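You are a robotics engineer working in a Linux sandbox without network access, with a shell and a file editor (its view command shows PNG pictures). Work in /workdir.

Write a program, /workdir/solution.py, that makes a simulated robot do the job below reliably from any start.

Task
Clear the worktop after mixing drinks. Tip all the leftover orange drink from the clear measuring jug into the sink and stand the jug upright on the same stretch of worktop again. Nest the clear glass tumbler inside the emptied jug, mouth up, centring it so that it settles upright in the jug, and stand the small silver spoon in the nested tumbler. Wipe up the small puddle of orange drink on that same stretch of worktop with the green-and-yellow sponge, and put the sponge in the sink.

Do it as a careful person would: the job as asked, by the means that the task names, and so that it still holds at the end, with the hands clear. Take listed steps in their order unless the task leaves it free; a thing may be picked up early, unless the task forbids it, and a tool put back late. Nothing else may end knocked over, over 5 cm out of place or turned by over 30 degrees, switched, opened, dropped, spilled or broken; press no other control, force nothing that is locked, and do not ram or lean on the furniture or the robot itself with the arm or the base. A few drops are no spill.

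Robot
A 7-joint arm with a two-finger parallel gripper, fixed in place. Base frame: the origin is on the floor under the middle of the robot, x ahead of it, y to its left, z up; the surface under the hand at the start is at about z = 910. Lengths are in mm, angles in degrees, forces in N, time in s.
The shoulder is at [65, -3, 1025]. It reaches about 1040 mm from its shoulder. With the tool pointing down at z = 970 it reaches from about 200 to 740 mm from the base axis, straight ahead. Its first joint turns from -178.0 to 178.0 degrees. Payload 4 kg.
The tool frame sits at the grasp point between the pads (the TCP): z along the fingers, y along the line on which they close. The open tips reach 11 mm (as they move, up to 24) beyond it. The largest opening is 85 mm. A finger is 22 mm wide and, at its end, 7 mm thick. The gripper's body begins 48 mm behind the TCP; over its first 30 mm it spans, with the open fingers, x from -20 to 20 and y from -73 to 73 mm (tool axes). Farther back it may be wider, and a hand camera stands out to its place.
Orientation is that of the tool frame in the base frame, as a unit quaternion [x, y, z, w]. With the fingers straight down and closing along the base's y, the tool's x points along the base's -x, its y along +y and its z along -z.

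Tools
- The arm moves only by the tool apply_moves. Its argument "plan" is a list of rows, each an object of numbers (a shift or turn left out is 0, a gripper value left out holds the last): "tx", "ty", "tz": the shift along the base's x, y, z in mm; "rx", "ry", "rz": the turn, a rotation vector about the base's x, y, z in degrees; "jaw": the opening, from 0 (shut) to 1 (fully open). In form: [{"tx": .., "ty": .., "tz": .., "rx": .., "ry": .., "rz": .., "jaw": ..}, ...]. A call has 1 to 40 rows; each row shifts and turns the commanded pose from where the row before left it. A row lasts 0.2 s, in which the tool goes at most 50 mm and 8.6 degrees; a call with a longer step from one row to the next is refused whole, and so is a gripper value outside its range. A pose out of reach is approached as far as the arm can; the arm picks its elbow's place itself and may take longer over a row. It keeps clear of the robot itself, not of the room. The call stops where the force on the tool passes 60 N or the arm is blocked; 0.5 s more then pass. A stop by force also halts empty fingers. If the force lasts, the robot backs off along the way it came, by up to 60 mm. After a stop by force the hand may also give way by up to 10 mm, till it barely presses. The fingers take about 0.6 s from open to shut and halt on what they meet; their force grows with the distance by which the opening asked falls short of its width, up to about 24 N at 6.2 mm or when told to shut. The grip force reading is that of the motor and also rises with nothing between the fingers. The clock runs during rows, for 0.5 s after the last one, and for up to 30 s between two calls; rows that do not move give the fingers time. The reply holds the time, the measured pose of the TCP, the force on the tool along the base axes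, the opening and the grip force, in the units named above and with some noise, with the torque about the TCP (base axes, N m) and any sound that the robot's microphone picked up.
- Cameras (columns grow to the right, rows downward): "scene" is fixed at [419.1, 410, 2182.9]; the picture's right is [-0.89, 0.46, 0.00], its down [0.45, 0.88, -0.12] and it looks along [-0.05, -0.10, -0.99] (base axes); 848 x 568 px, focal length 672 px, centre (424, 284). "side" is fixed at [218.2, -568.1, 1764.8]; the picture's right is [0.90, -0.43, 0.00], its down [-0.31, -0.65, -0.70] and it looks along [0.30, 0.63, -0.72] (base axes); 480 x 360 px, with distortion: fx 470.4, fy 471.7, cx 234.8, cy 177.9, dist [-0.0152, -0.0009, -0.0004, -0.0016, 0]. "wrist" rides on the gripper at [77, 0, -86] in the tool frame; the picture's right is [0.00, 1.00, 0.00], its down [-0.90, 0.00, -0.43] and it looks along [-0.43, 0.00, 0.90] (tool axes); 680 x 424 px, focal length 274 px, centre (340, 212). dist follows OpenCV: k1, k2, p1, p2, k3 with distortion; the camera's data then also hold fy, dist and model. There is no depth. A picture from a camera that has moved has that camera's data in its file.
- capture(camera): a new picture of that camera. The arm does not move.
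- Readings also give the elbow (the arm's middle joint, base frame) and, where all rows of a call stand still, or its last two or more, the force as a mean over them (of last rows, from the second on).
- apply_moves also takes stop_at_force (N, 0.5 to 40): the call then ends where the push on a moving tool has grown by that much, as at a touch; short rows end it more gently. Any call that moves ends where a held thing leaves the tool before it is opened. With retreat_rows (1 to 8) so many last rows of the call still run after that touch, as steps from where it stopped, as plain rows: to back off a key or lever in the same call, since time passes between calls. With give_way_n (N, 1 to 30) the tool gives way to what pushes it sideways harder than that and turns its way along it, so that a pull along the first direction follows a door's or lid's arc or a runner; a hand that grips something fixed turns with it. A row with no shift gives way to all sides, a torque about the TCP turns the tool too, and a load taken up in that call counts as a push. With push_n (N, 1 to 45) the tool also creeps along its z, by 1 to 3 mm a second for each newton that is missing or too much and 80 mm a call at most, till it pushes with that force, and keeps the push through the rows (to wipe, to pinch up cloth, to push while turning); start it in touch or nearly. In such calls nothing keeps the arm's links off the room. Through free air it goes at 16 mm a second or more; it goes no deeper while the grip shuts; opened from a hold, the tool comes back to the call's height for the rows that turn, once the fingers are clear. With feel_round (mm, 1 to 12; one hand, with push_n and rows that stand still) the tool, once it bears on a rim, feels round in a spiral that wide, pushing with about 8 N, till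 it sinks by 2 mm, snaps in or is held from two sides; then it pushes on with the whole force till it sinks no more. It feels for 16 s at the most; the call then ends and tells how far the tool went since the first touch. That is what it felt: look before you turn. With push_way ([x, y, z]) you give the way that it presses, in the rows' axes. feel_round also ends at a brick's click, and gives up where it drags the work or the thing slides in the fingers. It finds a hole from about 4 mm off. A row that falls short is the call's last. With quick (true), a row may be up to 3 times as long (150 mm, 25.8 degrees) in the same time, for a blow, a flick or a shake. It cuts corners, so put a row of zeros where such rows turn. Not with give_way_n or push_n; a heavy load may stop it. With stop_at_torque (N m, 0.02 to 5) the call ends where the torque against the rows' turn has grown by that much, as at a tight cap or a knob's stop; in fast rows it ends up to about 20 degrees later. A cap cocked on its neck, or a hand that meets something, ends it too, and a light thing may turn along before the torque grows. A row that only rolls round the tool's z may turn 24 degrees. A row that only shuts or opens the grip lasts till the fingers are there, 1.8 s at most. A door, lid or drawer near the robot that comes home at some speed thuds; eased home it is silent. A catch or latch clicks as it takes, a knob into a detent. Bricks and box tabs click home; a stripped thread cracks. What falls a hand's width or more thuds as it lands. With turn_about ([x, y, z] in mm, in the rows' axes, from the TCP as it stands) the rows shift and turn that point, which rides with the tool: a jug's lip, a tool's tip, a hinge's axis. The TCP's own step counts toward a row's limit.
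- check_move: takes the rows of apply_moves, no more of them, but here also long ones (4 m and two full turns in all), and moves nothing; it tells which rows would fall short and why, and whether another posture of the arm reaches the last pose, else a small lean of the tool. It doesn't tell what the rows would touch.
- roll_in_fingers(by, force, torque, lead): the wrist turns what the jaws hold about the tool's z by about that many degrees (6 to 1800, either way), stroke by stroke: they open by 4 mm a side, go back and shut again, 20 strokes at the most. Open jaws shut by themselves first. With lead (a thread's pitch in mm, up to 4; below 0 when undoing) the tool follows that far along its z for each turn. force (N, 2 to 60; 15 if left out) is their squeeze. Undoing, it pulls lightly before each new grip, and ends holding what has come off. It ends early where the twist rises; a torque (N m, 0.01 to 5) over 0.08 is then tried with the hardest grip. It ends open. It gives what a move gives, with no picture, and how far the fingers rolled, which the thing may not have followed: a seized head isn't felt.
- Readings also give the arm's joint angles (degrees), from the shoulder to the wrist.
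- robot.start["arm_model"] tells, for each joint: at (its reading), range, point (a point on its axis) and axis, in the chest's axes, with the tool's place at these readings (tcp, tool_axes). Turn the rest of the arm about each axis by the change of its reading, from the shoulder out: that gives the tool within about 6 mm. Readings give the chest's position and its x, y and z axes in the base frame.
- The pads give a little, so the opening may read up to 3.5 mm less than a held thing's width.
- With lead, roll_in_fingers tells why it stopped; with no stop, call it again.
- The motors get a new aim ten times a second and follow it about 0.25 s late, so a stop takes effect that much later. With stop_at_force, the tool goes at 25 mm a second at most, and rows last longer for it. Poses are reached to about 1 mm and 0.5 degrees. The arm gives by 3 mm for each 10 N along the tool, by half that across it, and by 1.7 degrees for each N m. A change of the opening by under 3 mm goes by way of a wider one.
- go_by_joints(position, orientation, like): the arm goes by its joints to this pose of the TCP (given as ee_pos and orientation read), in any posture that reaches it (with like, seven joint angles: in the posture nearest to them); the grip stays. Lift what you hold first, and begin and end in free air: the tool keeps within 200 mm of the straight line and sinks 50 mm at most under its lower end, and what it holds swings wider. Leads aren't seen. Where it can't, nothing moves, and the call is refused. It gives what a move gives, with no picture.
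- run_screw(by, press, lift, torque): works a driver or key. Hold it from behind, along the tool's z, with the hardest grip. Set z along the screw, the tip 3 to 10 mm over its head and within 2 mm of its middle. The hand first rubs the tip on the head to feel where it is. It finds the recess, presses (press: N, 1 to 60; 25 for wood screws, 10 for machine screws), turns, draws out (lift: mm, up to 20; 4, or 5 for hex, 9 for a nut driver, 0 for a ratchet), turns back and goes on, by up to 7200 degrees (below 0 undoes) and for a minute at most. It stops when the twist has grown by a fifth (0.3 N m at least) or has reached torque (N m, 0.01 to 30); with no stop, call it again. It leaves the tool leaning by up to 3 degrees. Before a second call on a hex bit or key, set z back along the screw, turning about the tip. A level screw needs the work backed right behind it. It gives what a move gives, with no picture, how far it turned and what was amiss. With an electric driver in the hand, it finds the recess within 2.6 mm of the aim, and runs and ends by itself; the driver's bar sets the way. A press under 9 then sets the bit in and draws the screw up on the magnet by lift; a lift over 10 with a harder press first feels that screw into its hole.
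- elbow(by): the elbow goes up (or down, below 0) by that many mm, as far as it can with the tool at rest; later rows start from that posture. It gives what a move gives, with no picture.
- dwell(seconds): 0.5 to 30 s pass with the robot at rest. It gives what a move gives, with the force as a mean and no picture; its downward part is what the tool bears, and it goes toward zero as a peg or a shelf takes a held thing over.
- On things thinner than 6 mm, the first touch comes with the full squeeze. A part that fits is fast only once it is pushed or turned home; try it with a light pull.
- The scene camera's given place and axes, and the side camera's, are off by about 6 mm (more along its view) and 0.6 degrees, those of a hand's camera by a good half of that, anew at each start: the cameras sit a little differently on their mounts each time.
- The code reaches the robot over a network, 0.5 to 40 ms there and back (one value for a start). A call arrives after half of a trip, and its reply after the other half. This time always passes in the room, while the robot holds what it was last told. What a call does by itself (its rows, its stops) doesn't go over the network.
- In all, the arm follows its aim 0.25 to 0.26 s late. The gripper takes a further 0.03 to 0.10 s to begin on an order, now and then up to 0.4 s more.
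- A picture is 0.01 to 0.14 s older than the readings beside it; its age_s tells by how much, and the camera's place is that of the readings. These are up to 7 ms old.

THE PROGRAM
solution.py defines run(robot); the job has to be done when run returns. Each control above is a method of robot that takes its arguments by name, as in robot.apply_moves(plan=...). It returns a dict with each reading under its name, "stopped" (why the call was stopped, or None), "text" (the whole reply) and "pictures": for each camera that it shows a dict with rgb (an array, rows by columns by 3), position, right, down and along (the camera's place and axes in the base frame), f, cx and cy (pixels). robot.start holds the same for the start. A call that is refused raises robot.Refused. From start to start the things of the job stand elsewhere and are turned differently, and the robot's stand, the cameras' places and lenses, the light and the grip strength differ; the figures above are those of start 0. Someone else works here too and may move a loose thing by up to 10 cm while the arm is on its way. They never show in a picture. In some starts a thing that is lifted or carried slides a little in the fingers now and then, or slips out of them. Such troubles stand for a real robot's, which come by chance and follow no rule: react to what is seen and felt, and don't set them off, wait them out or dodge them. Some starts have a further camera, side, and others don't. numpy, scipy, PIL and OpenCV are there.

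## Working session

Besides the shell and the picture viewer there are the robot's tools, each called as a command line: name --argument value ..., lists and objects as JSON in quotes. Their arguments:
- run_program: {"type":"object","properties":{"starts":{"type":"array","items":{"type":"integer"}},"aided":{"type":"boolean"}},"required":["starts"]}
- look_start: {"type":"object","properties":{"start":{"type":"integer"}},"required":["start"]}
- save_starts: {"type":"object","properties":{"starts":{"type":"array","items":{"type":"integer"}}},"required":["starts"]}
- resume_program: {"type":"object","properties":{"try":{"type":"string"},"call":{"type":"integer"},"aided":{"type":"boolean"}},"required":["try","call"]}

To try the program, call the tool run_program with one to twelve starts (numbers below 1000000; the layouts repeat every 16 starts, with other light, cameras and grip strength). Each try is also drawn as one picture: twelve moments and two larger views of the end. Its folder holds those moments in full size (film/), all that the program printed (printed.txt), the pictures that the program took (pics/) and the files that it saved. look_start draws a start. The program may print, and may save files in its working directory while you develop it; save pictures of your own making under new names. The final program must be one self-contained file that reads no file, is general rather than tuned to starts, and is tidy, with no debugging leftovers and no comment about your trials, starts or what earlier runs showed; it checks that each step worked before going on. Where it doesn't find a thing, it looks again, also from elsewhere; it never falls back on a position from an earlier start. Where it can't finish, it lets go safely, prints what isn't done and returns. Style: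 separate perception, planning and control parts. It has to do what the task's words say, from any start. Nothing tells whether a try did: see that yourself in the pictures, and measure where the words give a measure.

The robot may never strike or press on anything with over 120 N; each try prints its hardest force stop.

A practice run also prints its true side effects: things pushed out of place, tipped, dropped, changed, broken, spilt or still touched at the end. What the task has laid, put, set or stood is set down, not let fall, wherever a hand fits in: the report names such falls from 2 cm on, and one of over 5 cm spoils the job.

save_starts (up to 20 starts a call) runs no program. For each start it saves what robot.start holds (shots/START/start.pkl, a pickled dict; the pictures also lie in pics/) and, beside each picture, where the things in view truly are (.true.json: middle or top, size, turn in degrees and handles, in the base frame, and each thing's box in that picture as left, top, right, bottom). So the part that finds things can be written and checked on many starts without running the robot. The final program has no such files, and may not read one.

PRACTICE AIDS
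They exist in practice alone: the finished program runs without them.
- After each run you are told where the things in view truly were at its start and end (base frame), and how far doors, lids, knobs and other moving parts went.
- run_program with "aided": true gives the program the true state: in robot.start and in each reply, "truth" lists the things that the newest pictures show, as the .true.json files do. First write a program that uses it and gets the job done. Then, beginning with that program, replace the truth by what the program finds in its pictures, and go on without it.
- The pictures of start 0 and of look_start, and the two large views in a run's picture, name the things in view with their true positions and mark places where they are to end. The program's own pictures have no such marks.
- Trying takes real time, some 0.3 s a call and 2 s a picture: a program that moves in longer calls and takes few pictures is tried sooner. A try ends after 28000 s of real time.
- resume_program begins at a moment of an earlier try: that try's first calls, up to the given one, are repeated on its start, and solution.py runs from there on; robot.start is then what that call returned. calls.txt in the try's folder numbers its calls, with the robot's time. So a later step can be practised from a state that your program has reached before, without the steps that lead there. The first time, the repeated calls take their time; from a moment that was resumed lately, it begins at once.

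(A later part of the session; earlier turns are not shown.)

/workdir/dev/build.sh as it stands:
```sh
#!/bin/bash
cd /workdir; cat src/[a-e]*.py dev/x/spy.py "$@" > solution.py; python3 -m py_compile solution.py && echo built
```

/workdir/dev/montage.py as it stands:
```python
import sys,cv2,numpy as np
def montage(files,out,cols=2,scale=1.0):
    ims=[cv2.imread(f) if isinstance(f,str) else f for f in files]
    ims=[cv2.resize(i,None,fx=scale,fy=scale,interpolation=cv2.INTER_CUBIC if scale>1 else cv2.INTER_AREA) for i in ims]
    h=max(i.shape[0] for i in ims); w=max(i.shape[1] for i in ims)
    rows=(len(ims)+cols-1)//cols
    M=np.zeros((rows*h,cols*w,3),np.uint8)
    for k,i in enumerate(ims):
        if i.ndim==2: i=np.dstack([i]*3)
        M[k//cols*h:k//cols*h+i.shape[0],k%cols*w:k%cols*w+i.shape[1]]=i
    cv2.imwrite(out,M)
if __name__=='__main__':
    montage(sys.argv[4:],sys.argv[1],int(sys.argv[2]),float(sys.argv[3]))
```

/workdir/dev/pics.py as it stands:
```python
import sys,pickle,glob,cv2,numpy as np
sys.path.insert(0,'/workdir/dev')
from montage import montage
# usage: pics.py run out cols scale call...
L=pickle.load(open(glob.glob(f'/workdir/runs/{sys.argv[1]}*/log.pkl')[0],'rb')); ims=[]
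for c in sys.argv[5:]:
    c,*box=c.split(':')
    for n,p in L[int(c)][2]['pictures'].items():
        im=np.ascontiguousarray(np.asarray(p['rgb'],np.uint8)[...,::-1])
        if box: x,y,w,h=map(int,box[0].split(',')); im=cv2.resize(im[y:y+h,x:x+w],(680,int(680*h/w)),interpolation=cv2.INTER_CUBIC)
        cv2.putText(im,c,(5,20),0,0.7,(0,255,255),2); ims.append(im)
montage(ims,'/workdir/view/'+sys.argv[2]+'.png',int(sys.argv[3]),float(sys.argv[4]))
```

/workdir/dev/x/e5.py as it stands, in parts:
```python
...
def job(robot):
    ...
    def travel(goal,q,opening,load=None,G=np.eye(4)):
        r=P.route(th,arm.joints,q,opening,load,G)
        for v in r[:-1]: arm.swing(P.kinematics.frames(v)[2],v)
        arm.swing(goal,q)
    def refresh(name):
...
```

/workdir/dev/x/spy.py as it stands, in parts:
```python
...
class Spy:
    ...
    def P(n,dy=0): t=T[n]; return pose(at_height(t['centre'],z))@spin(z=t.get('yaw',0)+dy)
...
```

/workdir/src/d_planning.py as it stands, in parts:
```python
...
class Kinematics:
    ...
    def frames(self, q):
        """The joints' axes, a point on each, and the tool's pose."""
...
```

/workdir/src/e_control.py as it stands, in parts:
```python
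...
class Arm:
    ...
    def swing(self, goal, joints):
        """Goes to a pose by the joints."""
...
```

resume_program --try "005_start12" --call 91 --aided true

```text
start 12: the program crashed; ended at 149 s after 18 calls; force stops 0; side effects: dessert spoon is still touched; sponge was laid on the spill, not wiped over it; picture: runs/006_start12/film.png
truly, at the start (base frame, mm): sponge middle [596.0, -50.0, 927.0]; sink bowl inside top [593.0, 250.0, 740.0], turned -90.0 degrees; measuring jug middle [666.0, -358.0, 982.0], turned -177.0 degrees; sink bowl middle [595.0, 250.0, 752.0], turned -90.0 degrees; right sink unit worktop top [588.0, -398.0, 910.0], turned -90.0 degrees; tumbler middle [606.0, -153.0, 956.0], turned -58.0 degrees; spoon middle [501.0, -393.0, 919.0], turned 67.0 degrees
truly, at the end (base frame, mm): sponge middle [596.0, -50.0, 927.0]; sink bowl inside top [593.0, 250.0, 740.0], turned -90.0 degrees; measuring jug middle [355.0, -354.0, 982.0], turned -137.0 degrees; sink bowl middle [595.0, 250.0, 752.0], turned -90.0 degrees; right sink unit worktop top [588.0, -398.0, 910.0], turned -90.0 degrees; tumbler middle [368.0, -344.0, 960.0], turned -58.0 degrees; spoon middle [485.0, -378.0, 1057.0], turned 67.0 degrees; sink unit cupboard drawer middle [525.0, -443.0, 788.0], slid to 0.0 (shut 0.0, open 475.0); funnel middle [646.0, -650.0, 972.0], turned -90.0 degrees; wooden spoon middle [798.0, -470.0, 918.0], turned -90.0 degrees
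truly, parts that move: sink unit cupboard drawer slides from 0 (shut) to 475 (open) mm: 0 at the start, 0 to 0 on the way, 0 at the end; tap spout turns from 0 (shut) to 60 (open) degrees: 0 at the start, 0 to 0 on the way, 0 at the end; tap lever turns from 0 (shut) to 40 (open) degrees: -0 at the start, -0 to -0 on the way, -0 at the end
commanded pose now lies on the row's line, as far along as the tool got
stopped in row 8: the force on the tool changed by as much as was asked; the commanded pose now lies on the row's line, as far along as the tool got
10 dwell 142.4 [481.2, -439.7, 935.7] F [0.5, -0.3, 0.8] [0.01, 0.02, 0.0] w 30.6 0.0 q [-56, 55, -3, 42, -15, 94, 121] 
11 apply 144.6 [481.2, -439.6, 936.4] F [-0.3, -0.6, 2.9] [0.03, -0.01, -0.04] w 11.1 28.0 q [-56, 55, -3, 41, -15, 94, 121] 
12 capture {'camera': 'wrist'}
13 capture {'camera': 'scene'}
   T spoon {'centre': [501.0, -393.0, 919.0], 'size': [189.0, 39.0, 18.0], 'yaw': 67.0, 'tilt': 2, 'foot_top_z': [909.0, 928.0]}
14 apply 147.2 [466.0, -424.4, 1006.2] F [-0.2, 0.6, -1.0] [-0.01, 0.02, 0.04] w 11.1 28.4 q [-56, 50, -4, 40, -15, 100, 119] 
15 capture {'camera': 'wrist'}
16 capture {'camera': 'scene'}
   T spoon {'centre': [486.0, -378.0, 988.0], 'size': [189.0, 39.0, 18.0], 'yaw': 67.0, 'tilt': 2, 'foot_top_z': [979.0, 998.0]}
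17 go_by 148.9 [465.2, -425.0, 1075.1] F [-0.1, 0.4, -0.5] [-0.03, 0.04, 0.03] w 11.1 27.8 q [-56, 53, -4, 22, -16, 115, 115] 
Traceback (most recent call last):
  File "solution.py", line 976, in run
    try: job(robot)
         ~~~^^^^^^^
  File "solution.py", line 998, in job
    pl,_=P.stands(th,G[None],np.zeros(1)); travel(pl.path[0],pl.joints[0],12,'spoon',G); shot(); tr('spoon')
                                           ~~~~~~^^^^^^^^^^^^^^^^^^^^^^^^^^^^^^^^^^^^^^
  File "solution.py", line 987, in travel
    arm.swing(goal,q)
    ~~~~~~~~~^^^^^^^^
  File "solution.py", line 932, in swing
    self.reading = self.robot.go_by_joints(
                   ~~~~~~~~~~~~~~~~~~~~~~~^
  File "solution.py", line 956, in f
    rep=getattr(s.r,n)(**k); s.log.append((n,k,rep)); s.note(rep)
Refused: it found no way there; nothing moved
```

```bash
cd /workdir; python3 - <<'E'
for f in ('dev/x/e4.py','dev/x/e5.py'):
    s=open(f).read()
    s=s.replace("""        for v in r[:-1]: arm.swing(P.kinematics.frames(v)[2],v)
""","""        r=[arm.joints]+r; r=[a+t*(b-a) for a,b in zip(r,r[1:]) for t in np.linspace(0,1,int(np.abs(b-a).max()/50)+2)[1:]]
        for v in r[:-1]: arm.swing(P.kinematics.frames(v)[2],v)
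""")
    open(f,'w').write(s)
E
dev/build.sh dev/x/e5.py
```

```text
built
```

resume_program --try "005_start12" --call 91 --aided true

```text
start 12: the program ran to its end; ended at 238 s after 82 calls; force stops 0; side effects: none; picture: runs/007_start12/film.png
truly, at the start (base frame, mm): sponge middle [596.0, -50.0, 927.0]; sink bowl inside top [593.0, 250.0, 740.0], turned -90.0 degrees; measuring jug middle [666.0, -358.0, 982.0], turned -177.0 degrees; sink bowl middle [595.0, 250.0, 752.0], turned -90.0 degrees; right sink unit worktop top [588.0, -398.0, 910.0], turned -90.0 degrees; tumbler middle [606.0, -153.0, 956.0], turned -58.0 degrees; spoon middle [501.0, -393.0, 919.0], turned 67.0 degrees
truly, at the end (base frame, mm): sponge middle [559.0, 140.0, 756.0]; sink bowl inside top [593.0, 250.0, 740.0], turned -90.0 degrees; measuring jug middle [355.0, -354.0, 982.0], turned -137.0 degrees; sink bowl middle [595.0, 250.0, 752.0], turned -90.0 degrees; right sink unit worktop top [588.0, -398.0, 910.0], turned -90.0 degrees; tumbler middle [368.0, -344.0, 960.0], turned -58.0 degrees; spoon middle [386.0, -332.0, 1006.0], turned -154.0 degrees; sink unit cupboard drawer middle [525.0, -443.0, 788.0], slid to 0.0 (shut 0.0, open 475.0)
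truly, parts that move: sink unit cupboard drawer slides from 0 (shut) to 475 (open) mm: 0 at the start, 0 to 0 on the way, 0 at the end; tap lever turns from 0 (shut) to 40 (open) degrees: -0 at the start, -0 to -0 on the way, -0 at the end; tap spout turns from 0 (shut) to 60 (open) degrees: 0 at the start, 0 to 0 on the way, 0 at the end; right sink unit sink cupboard door turns from 0 (shut) to 94 (open) degrees: 0 at the start, 0 to 0 on the way, 0 at the end
 w 47.6 6.6 q [-15, 14, 3, 112, -1, 54, -116] 
62 apply 209.2 [463.9, -172.1, 941.4] F [-0.7, 0.5, 2.8] [0.04, 0.02, -0.01] w 47.6 6.8 q [-20, 24, 5, 97, -2, 60, -110] 
63 apply 211.4 [400.6, -109.8, 941.8] F [0.2, -1.1, 1.6] [-0.05, -0.04, -0.01] w 47.6 5.2 q [-14, 14, 4, 112, -1, 54, -116] 
64 apply 213.5 [463.7, -173.2, 941.5] F [-0.1, 1.4, 3.2] [0.05, 0.07, -0.01] w 47.6 6.6 q [-19, 24, 6, 97, -3, 60, -109] 
65 apply 215.7 [401.0, -109.8, 942.5] F [0.7, -0.4, 2.1] [0.0, 0.01, 0.01] w 47.6 6.1 q [-14, 14, 5, 112, -1, 55, -115] 
66 apply 217.8 [463.7, -173.1, 941.5] F [-1.3, 1.2, 3.2] [0.06, 0.04, -0.01] w 47.6 6.6 q [-20, 24, 4, 97, -2, 60, -110] 
67 capture {'camera': 'wrist'}
68 capture {'camera': 'scene'}
   T sponge {'centre': [463.0, -173.0, 926.0], 'corners': [[452.0, -226.0, 939.0], [515.0, -164.0, 913.0], [473.0, -120.0, 913.0], [410.0, -182.0, 914.0]], 'top_z': 942.0}
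69 apply 219.4 [464.9, -174.5, 1031.1] F [1.0, -0.5, -0.1] [0.04, 0.01, -0.01] w 46.9 5.1 q [-20, 19, 5, 86, -2, 75, -110] 
70 go_by 222.2 [538.6, -31.6, 1022.1] F [0.1, -0.2, 0.4] [0.01, -0.02, 0.0] w 46.9 5.5 q [-2, 24, 2, 80, -1, 76, -70] 
71 go_by 224.9 [558.5, 140.2, 1009.7] F [-0.1, 0.2, -0.6] [-0.04, 0.05, 0.01] w 46.9 5.8 q [16, 30, 0, 73, 0, 77, -30] 
72 capture {'camera': 'wrist'}
73 capture {'camera': 'scene'}
74 apply 228.2 [557.2, 140.0, 790.6] F [0.5, 0.0, -0.4] [-0.02, 0.01, -0.01] w 46.9 5.3 q [16, 45, 0, 91, 0, 45, -30] 
75 apply 230.6 [558.0, 139.8, 773.8] F [0.1, -0.6, 1.6] [0.04, -0.02, 0.0] w 47.6 5.7 q [16, 46, 0, 91, 0, 43, -30] stopped in row 9: the force on the tool changed by as much as was asked; the commanded pose now lies on the row's line, as far along as the tool got
stopped in row 9: the force on the tool changed by as much as was asked; the commanded pose now lies on the row's line, as far along as the tool got
76 apply 232.1 [558.0, 139.8, 773.8] F [-0.9, 0.9, 1.0] [-0.01, 0.01, -0.01] w 85.3 0.1 q [16, 46, 0, 91, 0, 43, -30] 
77 capture {'camera': 'wrist'}
78 capture {'camera': 'scene'}
   T sponge {'centre': [559.0, 140.0, 756.0], 'corners': [[594.0, 100.0, 757.0], [610.0, 157.0, 743.0], [523.0, 181.0, 743.0], [508.0, 123.0, 757.0]], 'top_z': 772.0}
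79 apply 235.1 [557.1, 139.3, 1009.8] F [-0.1, -0.2, -0.2] [0.0, 0.01, 0.01] w 85.3 0.2 q [16, 30, 1, 73, 0, 77, -30] 
80 go_by 237.8 [391.7, -126.8, 1054.0] F [0.6, -0.2, -0.6] [0.02, 0.02, 0.02] w 85.3 0.0 q [-20, -6, 1, 114, 0, 53, 0] 
81 capture {'camera': 'wrist'}
82 capture {'camera': 'scene'}
```

```bash
cd /workdir/runs/007*; cut -c1-200 printed.txt | grep -v "^stopped" | sed -n '18,85p' | grep -v scene
```

```text
16 apply 148.4 [466.5, -423.6, 1006.0] F [-0.2, -0.2, 0.0] [-0.03, 0.03, -0.02] w 11.2 27.6 q [-56, 50, -2, 39, -16, 101, 120] 
17 capture {'camera': 'wrist'}
   T spoon {'centre': [485.0, -377.0, 988.0], 'size': [189.0, 39.0, 18.0], 'yaw': 68.0, 'tilt': 0, 'foot_top_z': [979.0, 998.0]}
19 go_by 150.2 [466.2, -424.0, 1075.4] F [-0.1, 0.4, 0.0] [-0.01, 0.01, 0.01] w 11.2 27.8 q [-56, 53, -3, 21, -17, 116, 115] 
20 go_by 153.3 [433.6, -404.9, 1113.2] F [0.6, -0.9, -1.0] [0.01, 0.07, 0.0] w 11.2 27.8 q [-63, 44, -1, 38, -29, 110, 68] 
21 go_by 156.4 [407.1, -381.1, 1154.3] F [-0.6, -0.8, -0.2] [0.05, 0.05, -0.03] w 11.2 27.7 q [-70, 34, 0, 54, -41, 105, 21] 
22 go_by 159.5 [385.1, -359.4, 1194.1] F [0.1, -0.3, -0.2] [0.05, 0.02, -0.02] w 11.2 27.7 q [-77, 24, 0, 71, -52, 99, -27] 
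23 go_by 162.6 [364.0, -344.6, 1228.9] F [0.3, 0.4, -0.7] [0.01, 0.02, 0.0] w 11.2 27.4 q [-83, 15, 3, 87, -63, 94, -74] 
24 capture {'camera': 'wrist'}
   T spoon {'centre': [376.0, -341.0, 1178.0], 'size': [189.0, 39.0, 18.0], 'yaw': -167.0, 'tilt': 84, 'foot_top_z': [1083.0, 1273.0]}
26 apply 166.0 [364.9, -344.5, 1094.6] F [-0.1, 0.2, -1.0] [0.02, 0.0, 0.0] w 11.2 27.8 q [-84, 23, 2, 103, -64, 84, -54] 
27 apply 169.4 [365.3, -344.5, 1070.9] F [-0.2, -0.6, -0.5] [-0.02, -0.02, 0.02] w 11.2 27.8 q [-84, 25, 2, 105, -64, 82, -50] stopped in row 14: the force on the tool changed by as much as was asked;
28 capture {'camera': 'wrist'}
   T spoon {'centre': [377.0, -341.0, 1020.0], 'size': [189.0, 39.0, 18.0], 'yaw': -168.0, 'tilt': 84, 'foot_top_z': [925.0, 1115.0]}
30 apply 171.0 [364.6, -344.7, 1070.7] F [-0.1, 0.1, 0.1] [-0.01, 0.0, 0.01] w 45.0 0.1 q [-84, 25, 2, 105, -64, 82, -50] 
31 capture {'camera': 'wrist'}
   T spoon {'centre': [386.0, -332.0, 1006.0], 'size': [189.0, 39.0, 18.0], 'yaw': -154.0, 'tilt': 60, 'foot_top_z': [918.0, 1094.0]}
33 apply 173.1 [321.1, -355.7, 1091.9] F [0.7, 0.3, 0.3] [0.0, 0.02, -0.01] w 45.0 0.1 q [-88, 24, 4, 101, -61, 89, -51] 
34 apply 174.4 [320.9, -355.7, 1151.8] F [0.7, -0.3, -0.5] [0.0, 0.0, -0.03] w 44.8 0.2 q [-88, 20, 4, 95, -61, 94, -60] 
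35 capture {'camera': 'wrist'}
   T spoon {'centre': [386.0, -332.0, 1006.0], 'size': [189.0, 39.0, 18.0], 'yaw': -154.0, 'tilt': 60, 'foot_top_z': [918.0, 1094.0]}
   T tumbler {'centre': [368.0, -344.0, 960.0], 'size': [80.0, 78.0, 92.0], 'yaw': -58.0, 'tilt': 0, 'foot_top_z': [914.0, 1006.0]}
   T measuring jug {'centre': [355.0, -354.0, 982.0], 'size': [173.0, 120.0, 145.0], 'yaw': -137.0, 'tilt': 0, 'foot_top_z': [910.0, 1055.0]}
37 apply 176.1 [321.0, -355.7, 1151.8] F [0.5, -1.2, 0.8] [-0.02, 0.05, 0.02] w 84.7 0.1 q [-88, 20, 4, 95, -61, 94, -60] 
38 go_by 177.9 [320.8, -356.2, 1291.9] F [0.8, -0.1, 0.6] [-0.02, -0.07, -0.02] w 85.0 0.0 q [-88, 16, 6, 75, -65, 106, -82] 
39 go_by 180.8 [481.7, -228.2, 1109.5] F [1.4, -0.3, 0.3] [-0.04, -0.01, 0.0] w 84.8 0.1 q [-48, 25, 1, 72, -32, 91, -39] 
40 go_by 183.7 [596.3, -50.5, 999.2] F [0.0, 0.0, -1.0] [0.01, -0.03, -0.01] w 84.8 0.0 q [-6, 33, -1, 69, 0, 78, 3] 
41 capture {'camera': 'wrist'}
   moved sponge [0. 0. 0.] 0.0
43 apply 184.9 [595.8, -49.4, 999.5] F [0.5, 0.4, 0.1] [0.01, -0.04, 0.0] w 84.8 0.1 q [-6, 33, -1, 69, 0, 77, 3] 
44 apply 187.1 [595.1, -50.1, 939.7] F [-0.3, -0.2, -0.1] [-0.02, -0.01, -0.04] w 84.8 0.1 q [-6, 36, -1, 76, 0, 68, 3] 
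45 apply 189.5 [595.7, -50.4, 941.9] F [-0.2, -0.5, 3.0] [-0.06, -0.02, -0.02] w 47.5 6.7 q [-6, 36, -1, 76, 1, 68, 3] 
46 capture {'camera': 'wrist'}
   T sponge {'centre': [597.0, -51.0, 926.0], 'corners': [[640.0, -83.0, 939.0], [642.0, -21.0, 915.0], [554.0, -18.0, 915.0], [552.0, -79.0, 913.0]], 'top_z': 943.0}
48 apply 191.7 [577.5, -48.4, 1000.1] F [-0.2, -0.5, -0.1] [-0.03, 0.01, -0.01] w 47.0 5.5 q [-6, 31, -1, 73, 0, 76, 3] 
49 capture {'camera': 'wrist'}
   T sponge {'centre': [579.0, -48.0, 982.0], 'corners': [[622.0, -80.0, 993.0], [623.0, -18.0, 970.0], [536.0, -15.0, 971.0], [534.0, -77.0, 993.0]], 'top_z': 1000.0}
51 go_by 194.6 [532.9, -88.4, 1013.8] F [-0.3, -0.1, 0.1] [-0.02, -0.01, 0.01] w 47.0 5.2 q [-11, 25, 0, 80, 0, 75, -36] 
52 go_by 197.3 [485.0, -119.4, 1023.4] F [0.9, 0.2, -0.6] [0.04, 0.0, 0.0] w 47.0 5.6 q [-16, 20, 0, 87, 0, 74, -75] 
53 go_by 200.0 [432.9, -142.1, 1030.3] F [-0.1, -0.1, 0.2] [-0.01, 0.01, 0.01] w 47.0 5.3 q [-18, 14, 3, 94, 0, 73, -113] 
54 capture {'camera': 'wrist'}
56 apply 202.4 [432.4, -141.4, 952.4] F [0.0, 0.6, -0.3] [0.0, -0.02, 0.0] w 47.0 5.7 q [-18, 18, 3, 103, -1, 59, -113] 
57 apply 204.6 [433.3, -142.0, 941.9] F [-0.5, 0.5, 3.1] [-0.01, 0.05, 0.01] w 47.6 6.6 q [-18, 19, 4, 104, -1, 57, -113] stopped in row 8: the force on the tool changed by as much as was asked; the c
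58 dwell 205.7 [433.3, -141.9, 941.9] F [-0.8, 0.1, 2.4] [0.03, 0.01, 0.01] w 47.6 6.2 q [-18, 19, 4, 104, -1, 57, -113] 
59 capture {'camera': 'wrist'}
   T sponge {'centre': [432.0, -143.0, 926.0], 'corners': [[423.0, -196.0, 914.0], [485.0, -134.0, 914.0], [442.0, -90.0, 927.0], [380.0, -152.0, 913.0]], 'top_z': 943.0}
61 apply 207.1 [401.1, -109.4, 941.6] F [1.1, -0.6, 1.6] [0.03, -0.01, -0.01] w 47.6 6.6 q [-15, 14, 3, 112, -1, 54, -116] 
62 apply 209.2 [463.9, -172.1, 941.4] F [-0.7, 0.5, 2.8] [0.04, 0.02, -0.01] w 47.6 6.8 q [-20, 24, 5, 97, -2, 60, -110] 
63 apply 211.4 [400.6, -109.8, 941.8] F [0.2, -1.1, 1.6] [-0.05, -0.04, -0.01] w 47.6 5.2 q [-14, 14, 4, 112, -1, 54, -116] 
64 apply 213.5 [463.7, -173.2, 941.5] F [-0.1, 1.4, 3.2] [0.05, 0.07, -0.01] w 47.6 6.6 q [-19, 24, 6, 97, -3, 60, -109] 
65 apply 215.7 [401.0, -109.8, 942.5] F [0.7, -0.4, 2.1] [0.0, 0.01, 0.01] w 47.6 6.1 q [-14, 14, 5, 112, -1, 55, -115] 
66 apply 217.8 [463.7, -173.1, 941.5] F [-1.3, 1.2, 3.2] [0.06, 0.04, -0.01] w 47.6 6.6 q [-20, 24, 4, 97, -2, 60, -110] 
67 capture {'camera': 'wrist'}
   T sponge {'centre': [463.0, -173.0, 926.0], 'corners': [[452.0, -226.0, 939.0], [515.0, -164.0, 913.0], [473.0, -120.0, 913.0], [410.0, -182.0, 914.0]], 'top_z': 942.0}
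69 apply 219.4 [464.9, -174.5, 1031.1] F [1.0, -0.5, -0.1] [0.04, 0.01, -0.01] w 46.9 5.1 q [-20, 19, 5, 86, -2, 75, -110] 
70 go_by 222.2 [538.6, -31.6, 1022.1] F [0.1, -0.2, 0.4] [0.01, -0.02, 0.0] w 46.9 5.5 q [-2, 24, 2, 80, -1, 76, -70] 
71 go_by 224.9 [558.5, 140.2, 1009.7] F [-0.1, 0.2, -0.6] [-0.04, 0.05, 0.01] w 46.9 5.8 q [16, 30, 0, 73, 0, 77, -30] 
```

View /workdir/runs/007_start12/film.png

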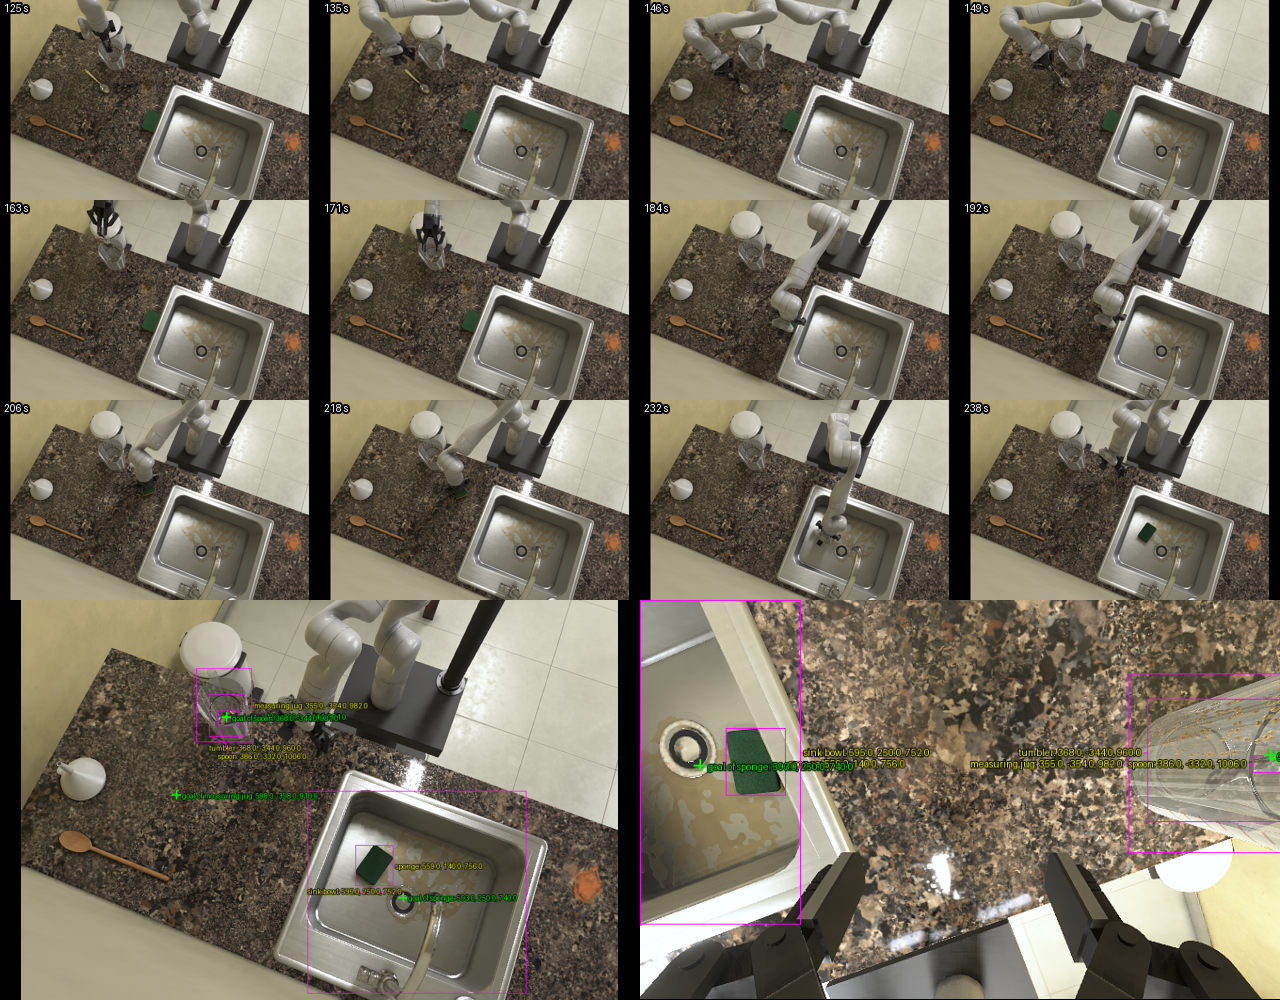

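```bash
cd /workdir; python3 dev/pics.py 007 a 2 1 17 24 28 35 41 54 67 81
```

```text
(no output)
```

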